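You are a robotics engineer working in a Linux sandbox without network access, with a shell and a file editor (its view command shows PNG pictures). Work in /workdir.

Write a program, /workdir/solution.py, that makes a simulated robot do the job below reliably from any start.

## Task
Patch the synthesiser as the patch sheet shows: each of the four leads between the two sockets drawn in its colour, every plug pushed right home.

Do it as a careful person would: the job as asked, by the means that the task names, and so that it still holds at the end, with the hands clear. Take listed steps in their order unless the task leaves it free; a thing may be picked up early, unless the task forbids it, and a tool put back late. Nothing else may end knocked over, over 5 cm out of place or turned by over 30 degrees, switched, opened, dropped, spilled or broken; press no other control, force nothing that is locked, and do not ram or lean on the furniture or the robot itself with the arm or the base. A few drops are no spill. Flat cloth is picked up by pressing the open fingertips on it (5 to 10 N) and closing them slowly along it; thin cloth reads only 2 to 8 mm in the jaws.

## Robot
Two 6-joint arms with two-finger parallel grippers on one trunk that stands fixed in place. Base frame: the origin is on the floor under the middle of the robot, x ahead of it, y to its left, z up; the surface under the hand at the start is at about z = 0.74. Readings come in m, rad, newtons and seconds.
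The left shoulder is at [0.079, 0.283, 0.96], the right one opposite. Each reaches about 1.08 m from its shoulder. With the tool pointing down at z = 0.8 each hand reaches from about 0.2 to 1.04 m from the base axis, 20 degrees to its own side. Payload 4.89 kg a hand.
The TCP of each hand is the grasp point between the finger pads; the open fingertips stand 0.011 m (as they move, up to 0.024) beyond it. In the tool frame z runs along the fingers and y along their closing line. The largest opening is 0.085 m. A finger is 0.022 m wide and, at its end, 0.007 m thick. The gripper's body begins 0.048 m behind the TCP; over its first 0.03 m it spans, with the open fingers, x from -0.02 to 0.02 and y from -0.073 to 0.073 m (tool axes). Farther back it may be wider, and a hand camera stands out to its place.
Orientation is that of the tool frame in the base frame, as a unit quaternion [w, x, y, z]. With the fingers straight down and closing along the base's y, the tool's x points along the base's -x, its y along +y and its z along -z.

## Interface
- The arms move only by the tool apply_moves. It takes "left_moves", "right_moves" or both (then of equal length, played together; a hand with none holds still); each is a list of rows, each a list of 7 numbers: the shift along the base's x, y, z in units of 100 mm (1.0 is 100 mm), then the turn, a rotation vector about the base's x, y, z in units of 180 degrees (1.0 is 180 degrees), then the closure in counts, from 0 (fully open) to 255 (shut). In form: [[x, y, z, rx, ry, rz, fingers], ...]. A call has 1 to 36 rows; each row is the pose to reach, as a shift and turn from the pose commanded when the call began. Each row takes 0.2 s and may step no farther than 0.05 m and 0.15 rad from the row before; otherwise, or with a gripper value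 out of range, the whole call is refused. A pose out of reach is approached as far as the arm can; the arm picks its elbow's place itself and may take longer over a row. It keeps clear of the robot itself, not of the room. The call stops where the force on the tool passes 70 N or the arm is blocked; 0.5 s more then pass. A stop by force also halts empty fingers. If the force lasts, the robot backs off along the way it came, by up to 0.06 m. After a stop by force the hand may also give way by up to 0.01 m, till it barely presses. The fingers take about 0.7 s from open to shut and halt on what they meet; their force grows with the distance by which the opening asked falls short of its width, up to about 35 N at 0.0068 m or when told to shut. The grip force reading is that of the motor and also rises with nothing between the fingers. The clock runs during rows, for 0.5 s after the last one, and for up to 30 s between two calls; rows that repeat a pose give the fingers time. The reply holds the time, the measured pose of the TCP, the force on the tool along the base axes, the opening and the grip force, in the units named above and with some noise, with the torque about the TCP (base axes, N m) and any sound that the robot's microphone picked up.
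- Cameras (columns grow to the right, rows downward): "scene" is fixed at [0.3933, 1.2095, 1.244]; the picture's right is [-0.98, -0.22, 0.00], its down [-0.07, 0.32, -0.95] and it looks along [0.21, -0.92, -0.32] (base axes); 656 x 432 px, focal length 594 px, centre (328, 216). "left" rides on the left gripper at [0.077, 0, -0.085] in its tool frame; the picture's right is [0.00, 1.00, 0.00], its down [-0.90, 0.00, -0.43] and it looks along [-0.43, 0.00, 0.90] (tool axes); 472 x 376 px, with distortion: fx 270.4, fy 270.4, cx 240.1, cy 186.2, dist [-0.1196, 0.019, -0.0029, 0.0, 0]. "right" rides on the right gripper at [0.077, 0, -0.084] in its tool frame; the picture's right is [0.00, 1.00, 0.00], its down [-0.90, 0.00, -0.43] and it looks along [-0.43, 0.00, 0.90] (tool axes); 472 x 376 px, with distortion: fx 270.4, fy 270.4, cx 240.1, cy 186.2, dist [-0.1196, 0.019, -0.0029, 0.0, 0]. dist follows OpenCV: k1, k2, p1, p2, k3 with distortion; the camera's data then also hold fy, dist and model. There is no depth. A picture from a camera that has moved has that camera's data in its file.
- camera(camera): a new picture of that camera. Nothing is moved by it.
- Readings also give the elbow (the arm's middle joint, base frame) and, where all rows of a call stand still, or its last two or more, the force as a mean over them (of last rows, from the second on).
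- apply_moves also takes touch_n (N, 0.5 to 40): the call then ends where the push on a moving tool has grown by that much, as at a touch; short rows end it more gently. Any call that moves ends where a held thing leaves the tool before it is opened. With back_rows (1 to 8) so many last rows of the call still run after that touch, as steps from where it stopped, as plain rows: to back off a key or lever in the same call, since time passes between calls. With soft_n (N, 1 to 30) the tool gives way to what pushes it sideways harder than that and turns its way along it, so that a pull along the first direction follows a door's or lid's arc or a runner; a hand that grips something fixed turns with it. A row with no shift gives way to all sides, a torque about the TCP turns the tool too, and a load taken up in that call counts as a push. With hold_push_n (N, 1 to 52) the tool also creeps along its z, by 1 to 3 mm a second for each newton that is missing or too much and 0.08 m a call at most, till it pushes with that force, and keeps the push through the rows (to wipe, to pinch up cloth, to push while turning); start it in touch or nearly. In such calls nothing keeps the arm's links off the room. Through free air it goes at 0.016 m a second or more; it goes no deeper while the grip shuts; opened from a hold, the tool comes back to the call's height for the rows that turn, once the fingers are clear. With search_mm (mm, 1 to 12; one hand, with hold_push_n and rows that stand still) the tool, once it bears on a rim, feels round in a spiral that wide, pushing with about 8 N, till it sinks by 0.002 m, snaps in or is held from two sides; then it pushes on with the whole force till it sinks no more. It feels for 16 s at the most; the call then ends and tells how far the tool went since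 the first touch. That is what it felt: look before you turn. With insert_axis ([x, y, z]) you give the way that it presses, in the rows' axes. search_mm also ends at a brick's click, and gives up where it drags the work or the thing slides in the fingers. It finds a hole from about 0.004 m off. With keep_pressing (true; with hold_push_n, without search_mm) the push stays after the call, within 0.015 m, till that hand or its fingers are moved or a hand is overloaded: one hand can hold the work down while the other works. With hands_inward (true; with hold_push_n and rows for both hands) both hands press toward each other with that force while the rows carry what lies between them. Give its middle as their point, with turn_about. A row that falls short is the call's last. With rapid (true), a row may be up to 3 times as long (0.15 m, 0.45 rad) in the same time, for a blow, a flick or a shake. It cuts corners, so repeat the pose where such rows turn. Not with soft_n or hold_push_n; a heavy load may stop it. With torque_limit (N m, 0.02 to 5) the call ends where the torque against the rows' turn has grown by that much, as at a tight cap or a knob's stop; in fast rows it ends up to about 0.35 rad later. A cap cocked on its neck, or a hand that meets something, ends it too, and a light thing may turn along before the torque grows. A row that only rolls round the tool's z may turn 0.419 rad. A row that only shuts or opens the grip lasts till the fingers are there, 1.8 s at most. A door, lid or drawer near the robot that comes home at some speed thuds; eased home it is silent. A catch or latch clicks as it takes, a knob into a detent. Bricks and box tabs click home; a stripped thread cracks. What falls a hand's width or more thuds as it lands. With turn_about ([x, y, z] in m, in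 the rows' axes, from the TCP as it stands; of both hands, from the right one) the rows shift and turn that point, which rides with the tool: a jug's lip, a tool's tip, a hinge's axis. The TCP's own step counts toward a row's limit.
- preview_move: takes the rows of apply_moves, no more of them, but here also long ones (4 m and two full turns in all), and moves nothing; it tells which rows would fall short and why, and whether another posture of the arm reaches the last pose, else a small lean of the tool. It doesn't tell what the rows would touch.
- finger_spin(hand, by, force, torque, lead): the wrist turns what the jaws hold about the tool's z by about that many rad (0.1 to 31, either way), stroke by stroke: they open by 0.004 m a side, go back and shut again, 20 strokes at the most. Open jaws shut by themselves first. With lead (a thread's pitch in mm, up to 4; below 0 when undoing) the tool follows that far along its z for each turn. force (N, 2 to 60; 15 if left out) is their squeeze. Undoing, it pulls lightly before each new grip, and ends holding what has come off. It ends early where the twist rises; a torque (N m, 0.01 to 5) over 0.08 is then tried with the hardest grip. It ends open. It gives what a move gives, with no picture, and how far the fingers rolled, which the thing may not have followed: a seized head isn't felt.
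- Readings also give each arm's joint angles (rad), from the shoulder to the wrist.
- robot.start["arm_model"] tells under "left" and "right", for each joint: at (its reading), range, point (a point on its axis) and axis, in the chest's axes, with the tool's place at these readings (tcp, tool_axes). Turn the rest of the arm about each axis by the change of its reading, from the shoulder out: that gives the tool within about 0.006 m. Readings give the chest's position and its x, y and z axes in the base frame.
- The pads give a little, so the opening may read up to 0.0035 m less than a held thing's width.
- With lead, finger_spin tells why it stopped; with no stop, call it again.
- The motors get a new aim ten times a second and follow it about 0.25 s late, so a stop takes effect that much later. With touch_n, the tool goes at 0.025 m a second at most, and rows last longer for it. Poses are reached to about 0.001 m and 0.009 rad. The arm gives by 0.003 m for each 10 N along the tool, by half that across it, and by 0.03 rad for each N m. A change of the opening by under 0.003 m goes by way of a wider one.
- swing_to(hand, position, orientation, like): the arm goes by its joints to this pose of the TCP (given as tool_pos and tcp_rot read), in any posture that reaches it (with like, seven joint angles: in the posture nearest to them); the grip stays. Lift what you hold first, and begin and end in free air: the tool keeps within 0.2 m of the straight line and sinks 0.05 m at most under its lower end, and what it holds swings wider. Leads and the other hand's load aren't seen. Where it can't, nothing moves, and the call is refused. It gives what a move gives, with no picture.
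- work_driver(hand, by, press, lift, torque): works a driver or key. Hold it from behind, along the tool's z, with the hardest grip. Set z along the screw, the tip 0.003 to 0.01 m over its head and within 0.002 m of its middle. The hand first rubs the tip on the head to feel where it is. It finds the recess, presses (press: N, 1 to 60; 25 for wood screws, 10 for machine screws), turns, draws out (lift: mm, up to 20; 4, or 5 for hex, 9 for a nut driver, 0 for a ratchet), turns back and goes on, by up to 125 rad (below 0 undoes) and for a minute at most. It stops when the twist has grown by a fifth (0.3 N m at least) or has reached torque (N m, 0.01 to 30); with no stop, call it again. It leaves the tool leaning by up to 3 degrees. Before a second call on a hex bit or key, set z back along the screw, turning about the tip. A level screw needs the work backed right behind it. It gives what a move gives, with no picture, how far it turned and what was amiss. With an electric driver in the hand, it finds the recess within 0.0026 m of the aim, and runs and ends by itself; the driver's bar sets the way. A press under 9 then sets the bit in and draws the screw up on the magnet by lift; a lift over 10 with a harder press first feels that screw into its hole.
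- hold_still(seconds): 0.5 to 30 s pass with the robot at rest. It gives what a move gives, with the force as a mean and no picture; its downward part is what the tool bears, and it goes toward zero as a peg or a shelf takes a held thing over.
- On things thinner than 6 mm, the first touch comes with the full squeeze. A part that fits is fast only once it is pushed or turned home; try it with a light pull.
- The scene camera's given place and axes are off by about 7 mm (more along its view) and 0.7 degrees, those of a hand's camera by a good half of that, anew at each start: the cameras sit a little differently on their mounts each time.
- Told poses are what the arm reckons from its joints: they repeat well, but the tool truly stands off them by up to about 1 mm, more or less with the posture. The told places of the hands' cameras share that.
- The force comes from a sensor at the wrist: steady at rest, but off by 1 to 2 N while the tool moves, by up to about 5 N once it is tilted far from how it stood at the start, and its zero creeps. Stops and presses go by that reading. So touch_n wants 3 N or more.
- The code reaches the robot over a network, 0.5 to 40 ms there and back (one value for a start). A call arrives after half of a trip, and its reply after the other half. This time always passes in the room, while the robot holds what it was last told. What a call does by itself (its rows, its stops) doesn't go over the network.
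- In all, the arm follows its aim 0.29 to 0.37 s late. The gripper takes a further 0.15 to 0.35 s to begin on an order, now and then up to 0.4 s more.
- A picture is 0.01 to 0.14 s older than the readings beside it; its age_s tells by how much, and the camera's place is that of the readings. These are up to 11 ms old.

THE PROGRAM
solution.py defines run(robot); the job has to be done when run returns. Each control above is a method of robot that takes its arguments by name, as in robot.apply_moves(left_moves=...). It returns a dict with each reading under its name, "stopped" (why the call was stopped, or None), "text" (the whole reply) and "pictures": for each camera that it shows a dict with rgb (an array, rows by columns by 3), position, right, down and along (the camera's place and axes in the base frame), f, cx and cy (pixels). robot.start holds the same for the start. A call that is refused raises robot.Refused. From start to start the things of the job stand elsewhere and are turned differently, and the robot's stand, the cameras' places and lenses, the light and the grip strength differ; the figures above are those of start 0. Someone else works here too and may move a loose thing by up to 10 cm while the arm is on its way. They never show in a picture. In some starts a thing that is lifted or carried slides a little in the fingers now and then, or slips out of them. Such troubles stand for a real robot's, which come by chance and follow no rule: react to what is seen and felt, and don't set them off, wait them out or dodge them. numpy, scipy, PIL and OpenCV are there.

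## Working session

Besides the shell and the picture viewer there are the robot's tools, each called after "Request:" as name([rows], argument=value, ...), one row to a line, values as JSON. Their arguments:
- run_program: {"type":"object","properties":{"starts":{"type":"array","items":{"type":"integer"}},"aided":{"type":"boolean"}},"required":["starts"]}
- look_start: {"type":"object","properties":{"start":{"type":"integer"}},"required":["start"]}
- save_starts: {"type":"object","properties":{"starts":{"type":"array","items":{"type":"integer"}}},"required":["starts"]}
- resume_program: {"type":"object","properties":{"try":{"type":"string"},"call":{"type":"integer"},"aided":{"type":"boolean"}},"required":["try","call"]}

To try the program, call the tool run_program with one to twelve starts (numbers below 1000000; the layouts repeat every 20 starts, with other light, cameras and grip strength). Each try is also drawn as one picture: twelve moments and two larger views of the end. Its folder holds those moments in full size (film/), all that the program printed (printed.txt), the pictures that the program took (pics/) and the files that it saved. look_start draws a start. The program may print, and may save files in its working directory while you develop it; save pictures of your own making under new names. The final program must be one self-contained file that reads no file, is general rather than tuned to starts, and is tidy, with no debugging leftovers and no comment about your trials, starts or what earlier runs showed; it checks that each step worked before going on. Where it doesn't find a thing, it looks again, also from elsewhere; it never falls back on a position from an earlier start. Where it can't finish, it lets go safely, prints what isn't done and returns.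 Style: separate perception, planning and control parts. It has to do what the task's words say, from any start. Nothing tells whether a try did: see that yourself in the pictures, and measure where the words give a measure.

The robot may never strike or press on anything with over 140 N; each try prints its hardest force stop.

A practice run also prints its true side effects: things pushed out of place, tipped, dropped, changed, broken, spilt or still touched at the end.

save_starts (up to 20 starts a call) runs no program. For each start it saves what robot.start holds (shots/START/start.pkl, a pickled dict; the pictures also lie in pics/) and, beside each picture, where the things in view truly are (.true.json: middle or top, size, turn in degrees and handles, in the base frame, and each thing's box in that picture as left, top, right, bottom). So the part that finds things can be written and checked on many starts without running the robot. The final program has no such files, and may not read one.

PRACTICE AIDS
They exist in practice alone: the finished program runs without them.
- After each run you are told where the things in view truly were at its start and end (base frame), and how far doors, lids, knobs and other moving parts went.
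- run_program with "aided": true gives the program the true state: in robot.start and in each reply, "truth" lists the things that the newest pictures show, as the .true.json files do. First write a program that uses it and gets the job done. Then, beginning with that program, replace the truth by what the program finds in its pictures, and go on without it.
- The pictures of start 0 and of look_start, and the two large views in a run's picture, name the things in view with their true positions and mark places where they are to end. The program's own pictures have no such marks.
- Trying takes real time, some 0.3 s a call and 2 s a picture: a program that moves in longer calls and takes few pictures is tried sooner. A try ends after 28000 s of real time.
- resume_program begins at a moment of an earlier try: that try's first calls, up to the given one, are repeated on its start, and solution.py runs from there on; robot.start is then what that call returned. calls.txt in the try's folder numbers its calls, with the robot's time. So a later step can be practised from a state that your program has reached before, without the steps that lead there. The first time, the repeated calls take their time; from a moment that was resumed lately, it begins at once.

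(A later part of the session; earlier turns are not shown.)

Request:
run_program(starts=[664340,813581,848062,486823,516784,650145,932626,293687,263888,275509])

```text
start 664340: the program ran to its end; ended at 853 s after 389 calls; force stops 0; side effects: none; picture: runs/016_start664340/film.png
truly, at the start (base frame, m): blue patch lead middle [0.543, 0.331, 0.743]; blue jack plug middle [0.65, 0.326, 0.747], turned 73.0 degrees; blue jack plug middle [0.634, 0.275, 0.747], turned 73.0 degrees; yellow patch lead middle [0.564, 0.158, 0.745]; yellow jack plug middle [0.656, 0.217, 0.747], turned 111.0 degrees; yellow jack plug middle [0.671, 0.165, 0.747], turned 107.0 degrees; green patch lead middle [0.585, 0.092, 0.743]; green jack plug middle [0.692, 0.102, 0.747], turned 81.0 degrees; green jack plug middle [0.683, 0.049, 0.747], turned 81.0 degrees; red patch lead middle [0.532, -0.001, 0.743]; red jack plug middle [0.638, -0.023, 0.747], turned 64.0 degrees; red jack plug middle [0.614, -0.071, 0.747], turned 64.0 degrees; synthesiser rate knob middle [0.828, 0.278, 0.822], turned to 135.0 degrees (shut 0.0, open 270.0); synthesiser tune knob middle [0.829, 0.221, 0.822], turned to 135.0 degrees (shut 0.0, open 270.0); synthesiser shape knob middle [0.83, 0.164, 0.822], turned to 135.0 degrees (shut 0.0, open 270.0); synthesiser cutoff knob middle [0.831, 0.115, 0.822], turned to 135.0 degrees (shut 0.0, open 270.0)
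truly, at the end (base frame, m): blue patch lead middle [0.658, 0.009, 0.757]; blue jack plug middle [0.759, 0.049, 0.774], turned 91.0 degrees; blue jack plug middle [0.76, -0.027, 0.774], turned 91.0 degrees; yellow patch lead middle [0.666, 0.181, 0.756]; yellow jack plug middle [0.755, 0.277, 0.774], turned 92.0 degrees; yellow jack plug middle [0.758, 0.087, 0.774], turned 91.0 degrees; green patch lead middle [0.658, -0.029, 0.758]; green jack plug middle [0.76, 0.011, 0.774], turned 91.0 degrees; green jack plug middle [0.761, -0.065, 0.774], turned 91.0 degrees; red patch lead middle [0.656, 0.165, 0.757]; red jack plug middle [0.757, 0.201, 0.774], turned 91.0 degrees; red jack plug middle [0.758, 0.125, 0.774], turned 91.0 degrees
truly, parts that move: synthesiser rate knob turns from 0 (shut) to 270 (open) degrees: 135 at the start, 135 to 135 on the way, 135 at the end; synthesiser tune knob turns from 0 (shut) to 270 (open) degrees: 135 at the start, 135 to 135 on the way, 135 at the end; synthesiser shape knob turns from 0 (shut) to 270 (open) degrees: 135 at the start, 135 to 135 on the way, 135 at the end; synthesiser cutoff knob turns from 0 (shut) to 270 (open) degrees: 135 at the start, 135 to 135 on the way, 135 at the end; synthesiser decay knob turns from 0 (shut) to 270 (open) degrees: 135 at the start, 135 to 135 on the way, 135 at the end; synthesiser gain knob turns from 0 (shut) to 270 (open) degrees: 135 at the start, 135 to 135 on the way, 135 at the end; synthesiser peak knob turns from 0 (shut) to 270 (open) degrees: 135 at the start, 135 to 135 on the way, 135 at the end
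All four leads are patched and pushed home.

start 813581: the program ran to its end; ended at 834 s after 405 calls; force stops 0; side effects: none; picture: runs/016_start813581/film.png
truly, at the start (base frame, m): blue patch lead middle [0.51, 0.254, 0.743]; blue jack plug middle [0.617, 0.261, 0.747], turned 80.0 degrees; blue jack plug middle [0.607, 0.208, 0.747], turned 80.0 degrees; yellow patch lead middle [0.497, 0.074, 0.745]; yellow jack plug middle [0.592, 0.124, 0.747], turned 104.0 degrees; yellow jack plug middle [0.604, 0.072, 0.747], turned 103.0 degrees; green patch lead middle [0.537, 0.032, 0.743]; green jack plug middle [0.642, 0.009, 0.747], turned 63.0 degrees; green jack plug middle [0.617, -0.039, 0.747], turned 63.0 degrees; red patch lead middle [0.533, -0.194, 0.743]; red jack plug middle [0.626, -0.141, 0.747], turned 106.0 degrees; red jack plug middle [0.64, -0.192, 0.747], turned 106.0 degrees; synthesiser gain knob middle [0.777, -0.132, 0.822], turned to 135.0 degrees (shut 0.0, open 270.0); synthesiser decay knob middle [0.777, -0.075, 0.822], turned to 135.0 degrees (shut 0.0, open 270.0); synthesiser peak knob middle [0.777, -0.025, 0.822], turned to 135.0 degrees (shut 0.0, open 270.0); synthesiser rate knob middle [0.777, 0.191, 0.822], turned to 135.0 degrees (shut 0.0, open 270.0)
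truly, at the end (base frame, m): blue patch lead middle [0.603, -0.076, 0.757]; blue jack plug middle [0.704, -0.037, 0.774], turned 90.0 degrees; blue jack plug middle [0.704, -0.113, 0.774], turned 90.0 degrees; yellow patch lead middle [0.613, 0.097, 0.756]; yellow jack plug middle [0.704, 0.191, 0.774], turned 90.0 degrees; yellow jack plug middle [0.704, 0.001, 0.774], turned 90.0 degrees; green patch lead middle [0.602, -0.113, 0.758]; green jack plug middle [0.704, -0.075, 0.774], turned 90.0 degrees; green jack plug middle [0.704, -0.151, 0.774], turned 90.0 degrees; red patch lead middle [0.602, 0.08, 0.757]; red jack plug middle [0.704, 0.115, 0.774], turned 90.0 degrees; red jack plug middle [0.704, 0.039, 0.774], turned 90.0 degrees
truly, parts that move: synthesiser gain knob turns from 0 (shut) to 270 (open) degrees: 135 at the start, 135 to 135 on the way, 135 at the end; synthesiser decay knob turns from 0 (shut) to 270 (open) degrees: 135 at the start, 135 to 135 on the way, 135 at the end; synthesiser peak knob turns from 0 (shut) to 270 (open) degrees: 135 at the start, 135 to 135 on the way, 135 at the end; synthesiser rate knob turns from 0 (shut) to 270 (open) degrees: 135 at the start, 135 to 135 on the way, 135 at the end; synthesiser tune knob turns from 0 (shut) to 270 (open) degrees: 135 at the start, 135 to 135 on the way, 135 at the end; synthesiser shape knob turns from 0 (shut) to 270 (open) degrees: 135 at the start, 135 to 135 on the way, 135 at the end; synthesiser cutoff knob turns from 0 (shut) to 270 (open) degrees: 135 at the start, 135 to 135 on the way, 135 at the end
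All four leads are patched and pushed home.

start 848062: the program ran to its end; ended at 742 s after 364 calls; force stops 0; side effects: none; picture: runs/016_start848062/film.png
truly, at the start (base frame, m): blue patch lead middle [0.552, 0.068, 0.743]; blue jack plug middle [0.641, 0.126, 0.747], turned 110.0 degrees; blue jack plug middle [0.66, 0.076, 0.747], turned 108.0 degrees; yellow patch lead middle [0.55, 0.041, 0.746]; yellow jack plug middle [0.649, 0.014, 0.747], turned 62.0 degrees; yellow jack plug middle [0.641, -0.017, 0.747], turned 70.0 degrees; green patch lead middle [0.569, -0.125, 0.743]; green jack plug middle [0.676, -0.117, 0.747], turned 80.0 degrees; green jack plug middle [0.666, -0.17, 0.747], turned 80.0 degrees; red patch lead middle [0.559, -0.245, 0.743]; red jack plug middle [0.665, -0.226, 0.747], turned 85.0 degrees; red jack plug middle [0.661, -0.28, 0.747], turned 85.0 degrees; synthesiser gain knob middle [0.823, -0.264, 0.822], turned to 135.0 degrees (shut 0.0, open 270.0); synthesiser decay knob middle [0.823, -0.207, 0.822], turned to 135.0 degrees (shut 0.0, open 270.0); synthesiser peak knob middle [0.823, -0.158, 0.822], turned to 135.0 degrees (shut 0.0, open 270.0); synthesiser rate knob middle [0.822, 0.059, 0.822], turned to 135.0 degrees (shut 0.0, open 270.0)
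truly, at the end (base frame, m): blue patch lead middle [0.648, -0.209, 0.758]; blue jack plug middle [0.75, -0.17, 0.774], turned 90.0 degrees; blue jack plug middle [0.75, -0.246, 0.774], turned 90.0 degrees; yellow patch lead middle [0.659, -0.037, 0.757]; yellow jack plug middle [0.75, 0.058, 0.774], turned 91.0 degrees; yellow jack plug middle [0.75, -0.131, 0.774], turned 90.0 degrees; green patch lead middle [0.648, -0.246, 0.758]; green jack plug middle [0.75, -0.208, 0.774], turned 90.0 degrees; green jack plug middle [0.75, -0.283, 0.774], turned 90.0 degrees; red patch lead middle [0.648, -0.052, 0.757]; red jack plug middle [0.75, -0.018, 0.774], turned 90.0 degrees; red jack plug middle [0.75, -0.093, 0.774], turned 90.0 degrees
truly, parts that move: synthesiser gain knob turns from 0 (shut) to 270 (open) degrees: 135 at the start, 135 to 135 on the way, 135 at the end; synthesiser decay knob turns from 0 (shut) to 270 (open) degrees: 135 at the start, 135 to 135 on the way, 135 at the end; synthesiser peak knob turns from 0 (shut) to 270 (open) degrees: 135 at the start, 135 to 135 on the way, 135 at the end; synthesiser rate knob turns from 0 (shut) to 270 (open) degrees: 135 at the start, 135 to 135 on the way, 135 at the end; synthesiser tune knob turns from 0 (shut) to 270 (open) degrees: 135 at the start, 135 to 135 on the way, 135 at the end; synthesiser shape knob turns from 0 (shut) to 270 (open) degrees: 135 at the start, 135 to 135 on the way, 135 at the end; synthesiser cutoff knob turns from 0 (shut) to 270 (open) degrees: 135 at the start, 135 to 135 on the way, 135 at the end
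All four leads are patched and pushed home.

start 486823: the program ran to its end; ended at 857 s after 387 calls; force stops 0; side effects: none; picture: runs/016_start486823/film.png
truly, at the start (base frame, m): blue patch lead middle [0.586, 0.147, 0.743]; blue jack plug middle [0.69, 0.125, 0.747], turned 64.0 degrees; blue jack plug middle [0.667, 0.077, 0.747], turned 64.0 degrees; yellow patch lead middle [0.63, -0.013, 0.743]; yellow jack plug middle [0.732, 0.02, 0.747], turned 94.0 degrees; yellow jack plug middle [0.736, -0.034, 0.747], turned 94.0 degrees; green patch lead middle [0.632, -0.108, 0.746]; green jack plug middle [0.74, -0.079, 0.747], turned 91.0 degrees; green jack plug middle [0.731, -0.135, 0.747], turned 93.0 degrees; red patch lead middle [0.622, -0.189, 0.745]; red jack plug middle [0.724, -0.202, 0.747], turned 67.0 degrees; red jack plug middle [0.716, -0.246, 0.747], turned 74.0 degrees; synthesiser rate knob middle [0.888, 0.12, 0.822], turned to 135.0 degrees (shut 0.0, open 270.0); synthesiser gain knob middle [0.874, -0.202, 0.822], turned to 135.0 degrees (shut 0.0, open 270.0); synthesiser tune knob middle [0.886, 0.063, 0.822], turned to 135.0 degrees (shut 0.0, open 270.0)
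truly, at the end (base frame, m): blue patch lead middle [0.702, -0.136, 0.758]; blue jack plug middle [0.806, -0.104, 0.774], turned 88.0 degrees; blue jack plug middle [0.802, -0.18, 0.774], turned 87.0 degrees; yellow patch lead middle [0.721, 0.031, 0.756]; yellow jack plug middle [0.816, 0.123, 0.774], turned 88.0 degrees; yellow jack plug middle [0.807, -0.066, 0.774], turned 87.0 degrees; green patch lead middle [0.701, -0.178, 0.76]; green jack plug middle [0.801, -0.218, 0.774], turned -93.0 degrees; green jack plug middle [0.804, -0.142, 0.774], turned -93.0 degrees; red patch lead middle [0.71, 0.019, 0.757]; red jack plug middle [0.812, 0.048, 0.774], turned 87.0 degrees; red jack plug middle [0.809, -0.028, 0.774], turned 87.0 degrees
truly, parts that move: synthesiser rate knob turns from 0 (shut) to 270 (open) degrees: 135 at the start, 135 to 135 on the way, 135 at the end; synthesiser gain knob turns from 0 (shut) to 270 (open) degrees: 135 at the start, 135 to 135 on the way, 135 at the end; synthesiser tune knob turns from 0 (shut) to 270 (open) degrees: 135 at the start, 135 to 135 on the way, 135 at the end; synthesiser shape knob turns from 0 (shut) to 270 (open) degrees: 135 at the start, 135 to 135 on the way, 135 at the end; synthesiser cutoff knob turns from 0 (shut) to 270 (open) degrees: 135 at the start, 135 to 135 on the way, 135 at the end; synthesiser peak knob turns from 0 (shut) to 270 (open) degrees: 135 at the start, 135 to 135 on the way, 135 at the end; synthesiser decay knob turns from 0 (shut) to 270 (open) degrees: 135 at the start, 135 to 135 on the way, 135 at the end
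All four leads are patched and pushed home.

start 516784: the program ran to its end; ended at 743 s after 354 calls; force stops 0; side effects: none; picture: runs/016_start516784/film.png
truly, at the start (base frame, m): blue patch lead middle [0.557, 0.295, 0.743]; blue jack plug middle [0.663, 0.28, 0.747], turned 68.0 degrees; blue jack plug middle [0.643, 0.23, 0.747], turned 68.0 degrees; yellow patch lead middle [0.573, 0.124, 0.743]; yellow jack plug middle [0.676, 0.153, 0.747], turned 92.0 degrees; yellow jack plug middle [0.677, 0.099, 0.747], turned 92.0 degrees; green patch lead middle [0.543, -0.019, 0.743]; green jack plug middle [0.635, 0.035, 0.747], turned 106.0 degrees; green jack plug middle [0.65, -0.016, 0.747], turned 106.0 degrees; red patch lead middle [0.521, -0.117, 0.743]; red jack plug middle [0.621, -0.078, 0.747], turned 97.0 degrees; red jack plug middle [0.627, -0.132, 0.747], turned 97.0 degrees; synthesiser rate knob middle [0.817, 0.228, 0.822], turned to 135.0 degrees (shut 0.0, open 270.0); synthesiser gain knob middle [0.826, -0.095, 0.822], turned to 135.0 degrees (shut 0.0, open 270.0); synthesiser decay knob middle [0.825, -0.038, 0.822], turned to 135.0 degrees (shut 0.0, open 270.0); synthesiser tune knob middle [0.819, 0.171, 0.822], turned to 135.0 degrees (shut 0.0, open 270.0)
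truly, at the end (base frame, m): blue patch lead middle [0.65, -0.045, 0.758]; blue jack plug middle [0.751, -0.002, 0.774], turned 92.0 degrees; blue jack plug middle [0.753, -0.078, 0.774], turned 92.0 degrees; yellow patch lead middle [0.655, 0.128, 0.762]; yellow jack plug middle [0.745, 0.226, 0.774], turned 92.0 degrees; yellow jack plug middle [0.75, 0.036, 0.774], turned 91.0 degrees; green patch lead middle [0.651, -0.08, 0.757]; green jack plug middle [0.752, -0.04, 0.774], turned 92.0 degrees; green jack plug middle [0.754, -0.116, 0.774], turned 92.0 degrees; red patch lead middle [0.646, 0.107, 0.757]; red jack plug middle [0.747, 0.15, 0.774], turned 92.0 degrees; red jack plug middle [0.749, 0.074, 0.774], turned 92.0 degrees
truly, parts that move: synthesiser rate knob turns from 0 (shut) to 270 (open) degrees: 135 at the start, 135 to 135 on the way, 135 at the end; synthesiser gain knob turns from 0 (shut) to 270 (open) degrees: 135 at the start, 135 to 135 on the way, 135 at the end; synthesiser decay knob turns from 0 (shut) to 270 (open) degrees: 135 at the start, 135 to 135 on the way, 135 at the end; synthesiser tune knob turns from 0 (shut) to 270 (open) degrees: 135 at the start, 135 to 135 on the way, 135 at the end; synthesiser shape knob turns from 0 (shut) to 270 (open) degrees: 135 at the start, 135 to 135 on the way, 135 at the end; synthesiser cutoff knob turns from 0 (shut) to 270 (open) degrees: 135 at the start, 135 to 135 on the way, 135 at the end; synthesiser peak knob turns from 0 (shut) to 270 (open) degrees: 135 at the start, 135 to 135 on the way, 135 at the end
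All four leads are patched and pushed home.

start 650145: the program ran to its end; ended at 753 s after 352 calls; force stops 0; side effects: none; picture: runs/016_start650145/film.png
truly, at the start (base frame, m): blue patch lead middle [0.467, 0.13, 0.743]; blue jack plug middle [0.573, 0.144, 0.747], turned 83.0 degrees; blue jack plug middle [0.567, 0.09, 0.747], turned 83.0 degrees; yellow patch lead middle [0.524, 0.015, 0.743]; yellow jack plug middle [0.626, 0.049, 0.747], turned 95.0 degrees; yellow jack plug middle [0.63, -0.005, 0.747], turned 95.0 degrees; green patch lead middle [0.536, -0.152, 0.743]; green jack plug middle [0.62, -0.084, 0.747], turned 115.0 degrees; green jack plug middle [0.642, -0.133, 0.747], turned 114.0 degrees; red patch lead middle [0.479, -0.24, 0.743]; red jack plug middle [0.577, -0.193, 0.747], turned 102.0 degrees; red jack plug middle [0.585, -0.243, 0.747], turned 103.0 degrees; synthesiser gain knob middle [0.78, -0.158, 0.822], turned to 135.0 degrees (shut 0.0, open 270.0); synthesiser rate knob middle [0.769, 0.165, 0.822], turned to 135.0 degrees (shut 0.0, open 270.0); synthesiser peak knob middle [0.777, -0.051, 0.822], turned to 135.0 degrees (shut 0.0, open 270.0); synthesiser tune knob middle [0.771, 0.108, 0.822], turned to 135.0 degrees (shut 0.0, open 270.0)
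truly, at the end (base frame, m): blue patch lead middle [0.604, -0.105, 0.758]; blue jack plug middle [0.704, -0.065, 0.774], turned 92.0 degrees; blue jack plug middle [0.707, -0.141, 0.774], turned 92.0 degrees; yellow patch lead middle [0.609, 0.064, 0.756]; yellow jack plug middle [0.697, 0.163, 0.774], turned 92.0 degrees; yellow jack plug middle [0.703, -0.027, 0.774], turned 92.0 degrees; green patch lead middle [0.605, -0.145, 0.757]; green jack plug middle [0.706, -0.103, 0.774], turned 92.0 degrees; green jack plug middle [0.708, -0.179, 0.774], turned 92.0 degrees; red patch lead middle [0.599, 0.049, 0.757]; red jack plug middle [0.699, 0.087, 0.774], turned 92.0 degrees; red jack plug middle [0.702, 0.011, 0.774], turned 92.0 degrees
truly, parts that move: synthesiser gain knob turns from 0 (shut) to 270 (open) degrees: 135 at the start, 135 to 135 on the way, 135 at the end; synthesiser rate knob turns from 0 (shut) to 270 (open) degrees: 135 at the start, 135 to 135 on the way, 135 at the end; synthesiser peak knob turns from 0 (shut) to 270 (open) degrees: 135 at the start, 135 to 135 on the way, 135 at the end; synthesiser tune knob turns from 0 (shut) to 270 (open) degrees: 135 at the start, 135 to 135 on the way, 135 at the end; synthesiser shape knob turns from 0 (shut) to 270 (open) degrees: 135 at the start, 135 to 135 on the way, 135 at the end; synthesiser cutoff knob turns from 0 (shut) to 270 (open) degrees: 135 at the start, 135 to 135 on the way, 135 at the end; synthesiser decay knob turns from 0 (shut) to 270 (open) degrees: 135 at the start, 135 to 135 on the way, 135 at the end
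All four leads are patched and pushed home.

start 932626: the program ran to its end; ended at 829 s after 388 calls; force stops 0; side effects: none; picture: runs/016_start932626/film.png
truly, at the start (base frame, m): blue patch lead middle [0.602, 0.134, 0.743]; blue jack plug middle [0.709, 0.128, 0.747], turned 73.0 degrees; blue jack plug middle [0.693, 0.077, 0.747], turned 73.0 degrees; yellow patch lead middle [0.632, -0.033, 0.743]; yellow jack plug middle [0.733, 0.005, 0.747], turned 96.0 degrees; yellow jack plug middle [0.739, -0.049, 0.747], turned 96.0 degrees; green patch lead middle [0.614, -0.2, 0.745]; green jack plug middle [0.693, -0.129, 0.747], turned 117.0 degrees; green jack plug middle [0.719, -0.177, 0.747], turned 117.0 degrees; red patch lead middle [0.61, -0.245, 0.744]; red jack plug middle [0.717, -0.237, 0.747], turned 79.0 degrees; red jack plug middle [0.708, -0.291, 0.747], turned 79.0 degrees; synthesiser gain knob middle [0.874, -0.213, 0.822], turned to 135.0 degrees (shut 0.0, open 270.0); synthesiser decay knob middle [0.875, -0.156, 0.822], turned to 135.0 degrees (shut 0.0, open 270.0); synthesiser peak knob middle [0.876, -0.107, 0.822], turned to 135.0 degrees (shut 0.0, open 270.0); synthesiser rate knob middle [0.881, 0.11, 0.822], turned to 135.0 degrees (shut 0.0, open 270.0)
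truly, at the end (base frame, m): blue patch lead middle [0.701, -0.154, 0.757]; blue jack plug middle [0.803, -0.117, 0.774], turned 88.0 degrees; blue jack plug middle [0.802, -0.193, 0.774], turned 89.0 degrees; yellow patch lead middle [0.716, 0.017, 0.756]; yellow jack plug middle [0.809, 0.111, 0.774], turned 89.0 degrees; yellow jack plug middle [0.804, -0.078, 0.774], turned 88.0 degrees; green patch lead middle [0.7, -0.193, 0.76]; green jack plug middle [0.801, -0.231, 0.774], turned -91.0 degrees; green jack plug middle [0.803, -0.155, 0.774], turned -91.0 degrees; red patch lead middle [0.704, 0.003, 0.759]; red jack plug middle [0.807, 0.035, 0.774], turned 89.0 degrees; red jack plug middle [0.805, -0.041, 0.774], turned 88.0 degrees
truly, parts that move: synthesiser gain knob turns from 0 (shut) to 270 (open) degrees: 135 at the start, 135 to 135 on the way, 135 at the end; synthesiser decay knob turns from 0 (shut) to 270 (open) degrees: 135 at the start, 135 to 135 on the way, 135 at the end; synthesiser peak knob turns from 0 (shut) to 270 (open) degrees: 135 at the start, 135 to 135 on the way, 135 at the end; synthesiser rate knob turns from 0 (shut) to 270 (open) degrees: 135 at the start, 135 to 135 on the way, 135 at the end; synthesiser tune knob turns from 0 (shut) to 270 (open) degrees: 135 at the start, 135 to 135 on the way, 135 at the end; synthesiser shape knob turns from 0 (shut) to 270 (open) degrees: 135 at the start, 135 to 135 on the way, 135 at the end; synthesiser cutoff knob turns from 0 (shut) to 270 (open) degrees: 135 at the start, 135 to 135 on the way, 135 at the end
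All four leads are patched and pushed home.

start 293687: the program ran to its end; ended at 684 s after 329 calls; force stops 0; side effects: none; picture: runs/016_start293687/film.png
truly, at the start (base frame, m): blue patch lead middle [0.658, 0.382, 0.743]; blue jack plug middle [0.763, 0.402, 0.747], turned 87.0 degrees; blue jack plug middle [0.76, 0.348, 0.747], turned 87.0 degrees; yellow patch lead middle [0.554, 0.186, 0.743]; yellow jack plug middle [0.655, 0.223, 0.747], turned 96.0 degrees; yellow jack plug middle [0.66, 0.169, 0.747], turned 96.0 degrees; green patch lead middle [0.59, 0.105, 0.743]; green jack plug middle [0.697, 0.119, 0.747], turned 83.0 degrees; green jack plug middle [0.69, 0.065, 0.747], turned 83.0 degrees; red patch lead middle [0.568, -0.058, 0.743]; red jack plug middle [0.674, -0.039, 0.747], turned 85.0 degrees; red jack plug middle [0.67, -0.093, 0.747], turned 85.0 degrees; synthesiser rate knob middle [0.818, 0.275, 0.822], turned to 135.0 degrees (shut 0.0, open 270.0); synthesiser tune knob middle [0.819, 0.218, 0.822], turned to 135.0 degrees (shut 0.0, open 270.0); synthesiser shape knob middle [0.821, 0.161, 0.822], turned to 135.0 degrees (shut 0.0, open 270.0); synthesiser gain knob middle [0.828, -0.048, 0.822], turned to 135.0 degrees (shut 0.0, open 270.0)
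truly, at the end (base frame, m): blue patch lead middle [0.652, 0.002, 0.758]; blue jack plug middle [0.752, 0.044, 0.774], turned 92.0 degrees; blue jack plug middle [0.755, -0.032, 0.774], turned 92.0 degrees; yellow patch lead middle [0.657, 0.175, 0.757]; yellow jack plug middle [0.745, 0.272, 0.774], turned 92.0 degrees; yellow jack plug middle [0.751, 0.083, 0.774], turned 92.0 degrees; green patch lead middle [0.653, -0.035, 0.758]; green jack plug middle [0.753, 0.006, 0.774], turned 92.0 degrees; green jack plug middle [0.756, -0.07, 0.774], turned 92.0 degrees; red patch lead middle [0.647, 0.155, 0.757]; red jack plug middle [0.747, 0.196, 0.774], turned 92.0 degrees; red jack plug middle [0.75, 0.12, 0.774], turned 92.0 degrees
truly, parts that move: synthesiser rate knob turns from 0 (shut) to 270 (open) degrees: 135 at the start, 135 to 135 on the way, 135 at the end; synthesiser tune knob turns from 0 (shut) to 270 (open) degrees: 135 at the start, 135 to 135 on the way, 135 at the end; synthesiser shape knob turns from 0 (shut) to 270 (open) degrees: 135 at the start, 135 to 135 on the way, 135 at the end; synthesiser gain knob turns from 0 (shut) to 270 (open) degrees: 135 at the start, 135 to 135 on the way, 135 at the end; synthesiser cutoff knob turns from 0 (shut) to 270 (open) degrees: 135 at the start, 135 to 135 on the way, 135 at the end; synthesiser decay knob turns from 0 (shut) to 270 (open) degrees: 135 at the start, 135 to 135 on the way, 135 at the end; synthesiser peak knob turns from 0 (shut) to 270 (open) degrees: 135 at the start, 135 to 135 on the way, 135 at the end
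All four leads are patched and pushed home.

start 263888: the program ran to its end; ended at 755 s after 356 calls; force stops 0; side effects: none; picture: runs/016_start263888/film.png
truly, at the start (base frame, m): blue patch lead middle [0.619, 0.368, 0.743]; blue jack plug middle [0.721, 0.337, 0.747], turned 59.0 degrees; blue jack plug middle [0.694, 0.291, 0.747], turned 59.0 degrees; yellow patch lead middle [0.636, 0.193, 0.743]; yellow jack plug middle [0.74, 0.22, 0.747], turned 90.0 degrees; yellow jack plug middle [0.741, 0.166, 0.747], turned 90.0 degrees; green patch lead middle [0.645, 0.084, 0.743]; green jack plug middle [0.743, 0.127, 0.747], turned 99.0 degrees; green jack plug middle [0.751, 0.074, 0.747], turned 99.0 degrees; red patch lead middle [0.59, -0.077, 0.743]; red jack plug middle [0.682, -0.021, 0.747], turned 106.0 degrees; red jack plug middle [0.698, -0.073, 0.747], turned 107.0 degrees; synthesiser rate knob middle [0.873, 0.314, 0.822], turned to 135.0 degrees (shut 0.0, open 270.0); synthesiser tune knob middle [0.874, 0.257, 0.822], turned to 135.0 degrees (shut 0.0, open 270.0); synthesiser shape knob middle [0.876, 0.2, 0.822], turned to 135.0 degrees (shut 0.0, open 270.0); synthesiser gain knob middle [0.881, -0.009, 0.822], turned to 135.0 degrees (shut 0.0, open 270.0)
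truly, at the end (base frame, m): blue patch lead middle [0.705, 0.043, 0.757]; blue jack plug middle [0.806, 0.084, 0.774], turned 91.0 degrees; blue jack plug middle [0.808, 0.008, 0.774], turned 91.0 degrees; yellow patch lead middle [0.71, 0.214, 0.762]; yellow jack plug middle [0.8, 0.312, 0.774], turned 92.0 degrees; yellow jack plug middle [0.805, 0.122, 0.774], turned 91.0 degrees; green patch lead middle [0.706, 0.005, 0.758]; green jack plug middle [0.807, 0.046, 0.774], turned 91.0 degrees; green jack plug middle [0.809, -0.03, 0.774], turned 91.0 degrees; red patch lead middle [0.701, 0.195, 0.757]; red jack plug middle [0.802, 0.236, 0.774], turned 91.0 degrees; red jack plug middle [0.804, 0.16, 0.774], turned 91.0 degrees
truly, parts that move: synthesiser rate knob turns from 0 (shut) to 270 (open) degrees: 135 at the start, 135 to 135 on the way, 135 at the end; synthesiser tune knob turns from 0 (shut) to 270 (open) degrees: 135 at the start, 135 to 135 on the way, 135 at the end; synthesiser shape knob turns from 0 (shut) to 270 (open) degrees: 135 at the start, 135 to 135 on the way, 135 at the end; synthesiser gain knob turns from 0 (shut) to 270 (open) degrees: 135 at the start, 135 to 135 on the way, 135 at the end; synthesiser cutoff knob turns from 0 (shut) to 270 (open) degrees: 135 at the start, 135 to 135 on the way, 135 at the end; synthesiser decay knob turns from 0 (shut) to 270 (open) degrees: 135 at the start, 135 to 135 on the way, 135 at the end; synthesiser peak knob turns from 0 (shut) to 270 (open) degrees: 135 at the start, 135 to 135 on the way, 135 at the end
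All four leads are patched and pushed home.

start 275509: the program ran to its end; ended at 727 s after 352 calls; force stops 0; side effects: none; picture: runs/016_start275509/film.png
truly, at the start (base frame, m): blue patch lead middle [0.518, 0.146, 0.743]; blue jack plug middle [0.609, 0.202, 0.747], turned 108.0 degrees; blue jack plug middle [0.625, 0.151, 0.747], turned 108.0 degrees; yellow patch lead middle [0.507, -0.022, 0.743]; yellow jack plug middle [0.601, 0.029, 0.747], turned 104.0 degrees; yellow jack plug middle [0.614, -0.023, 0.747], turned 104.0 degrees; green patch lead middle [0.51, -0.105, 0.743]; green jack plug middle [0.611, -0.068, 0.747], turned 97.0 degrees; green jack plug middle [0.612, -0.104, 0.747], turned 106.0 degrees; red patch lead middle [0.514, -0.197, 0.743]; red jack plug middle [0.618, -0.174, 0.747], turned 90.0 degrees; red jack plug middle [0.619, -0.216, 0.747], turned 92.0 degrees; synthesiser gain knob middle [0.777, -0.144, 0.822], turned to 135.0 degrees (shut 0.0, open 270.0); synthesiser decay knob middle [0.776, -0.087, 0.822], turned to 135.0 degrees (shut 0.0, open 270.0); synthesiser peak knob middle [0.776, -0.038, 0.822], turned to 135.0 degrees (shut 0.0, open 270.0); synthesiser tune knob middle [0.776, 0.122, 0.822], turned to 135.0 degrees (shut 0.0, open 270.0)
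truly, at the end (base frame, m): blue patch lead middle [0.603, -0.091, 0.758]; blue jack plug middle [0.704, -0.05, 0.774], turned 90.0 degrees; blue jack plug middle [0.704, -0.126, 0.774], turned 90.0 degrees; yellow patch lead middle [0.612, 0.082, 0.758]; yellow jack plug middle [0.704, 0.178, 0.774], turned 90.0 degrees; yellow jack plug middle [0.704, -0.011, 0.774], turned 90.0 degrees; green patch lead middle [0.602, -0.125, 0.757]; green jack plug middle [0.704, -0.088, 0.774], turned 90.0 degrees; green jack plug middle [0.704, -0.163, 0.774], turned 90.0 degrees; red patch lead middle [0.602, 0.066, 0.758]; red jack plug middle [0.704, 0.102, 0.774], turned 90.0 degrees; red jack plug middle [0.704, 0.026, 0.774], turned 90.0 degrees
truly, parts that move: synthesiser gain knob turns from 0 (shut) to 270 (open) degrees: 135 at the start, 135 to 135 on the way, 135 at the end; synthesiser decay knob turns from 0 (shut) to 270 (open) degrees: 135 at the start, 135 to 135 on the way, 135 at the end; synthesiser peak knob turns from 0 (shut) to 270 (open) degrees: 135 at the start, 135 to 135 on the way, 135 at the end; synthesiser tune knob turns from 0 (shut) to 270 (open) degrees: 135 at the start, 135 to 135 on the way, 135 at the end; synthesiser rate knob turns from 0 (shut) to 270 (open) degrees: 135 at the start, 135 to 135 on the way, 135 at the end; synthesiser shape knob turns from 0 (shut) to 270 (open) degrees: 135 at the start, 135 to 135 on the way, 135 at the end; synthesiser cutoff knob turns from 0 (shut) to 270 (open) degrees: 135 at the start, 135 to 135 on the way, 135 at the end
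All four leads are patched and pushed home.
```

```bash
cd /workdir && md5sum solution.py && wc -l solution.py && ls runs | tail -15
```

```text
df9a8086fdccceb231e30df9cae3dc23  solution.py
1530 solution.py
015_start615914
015_start64
015_start71
015_start9
015_start90847
016_start263888
016_start275509
016_start293687
016_start486823
016_start516784
016_start650145
016_start664340
016_start813581
016_start848062
016_start932626
```

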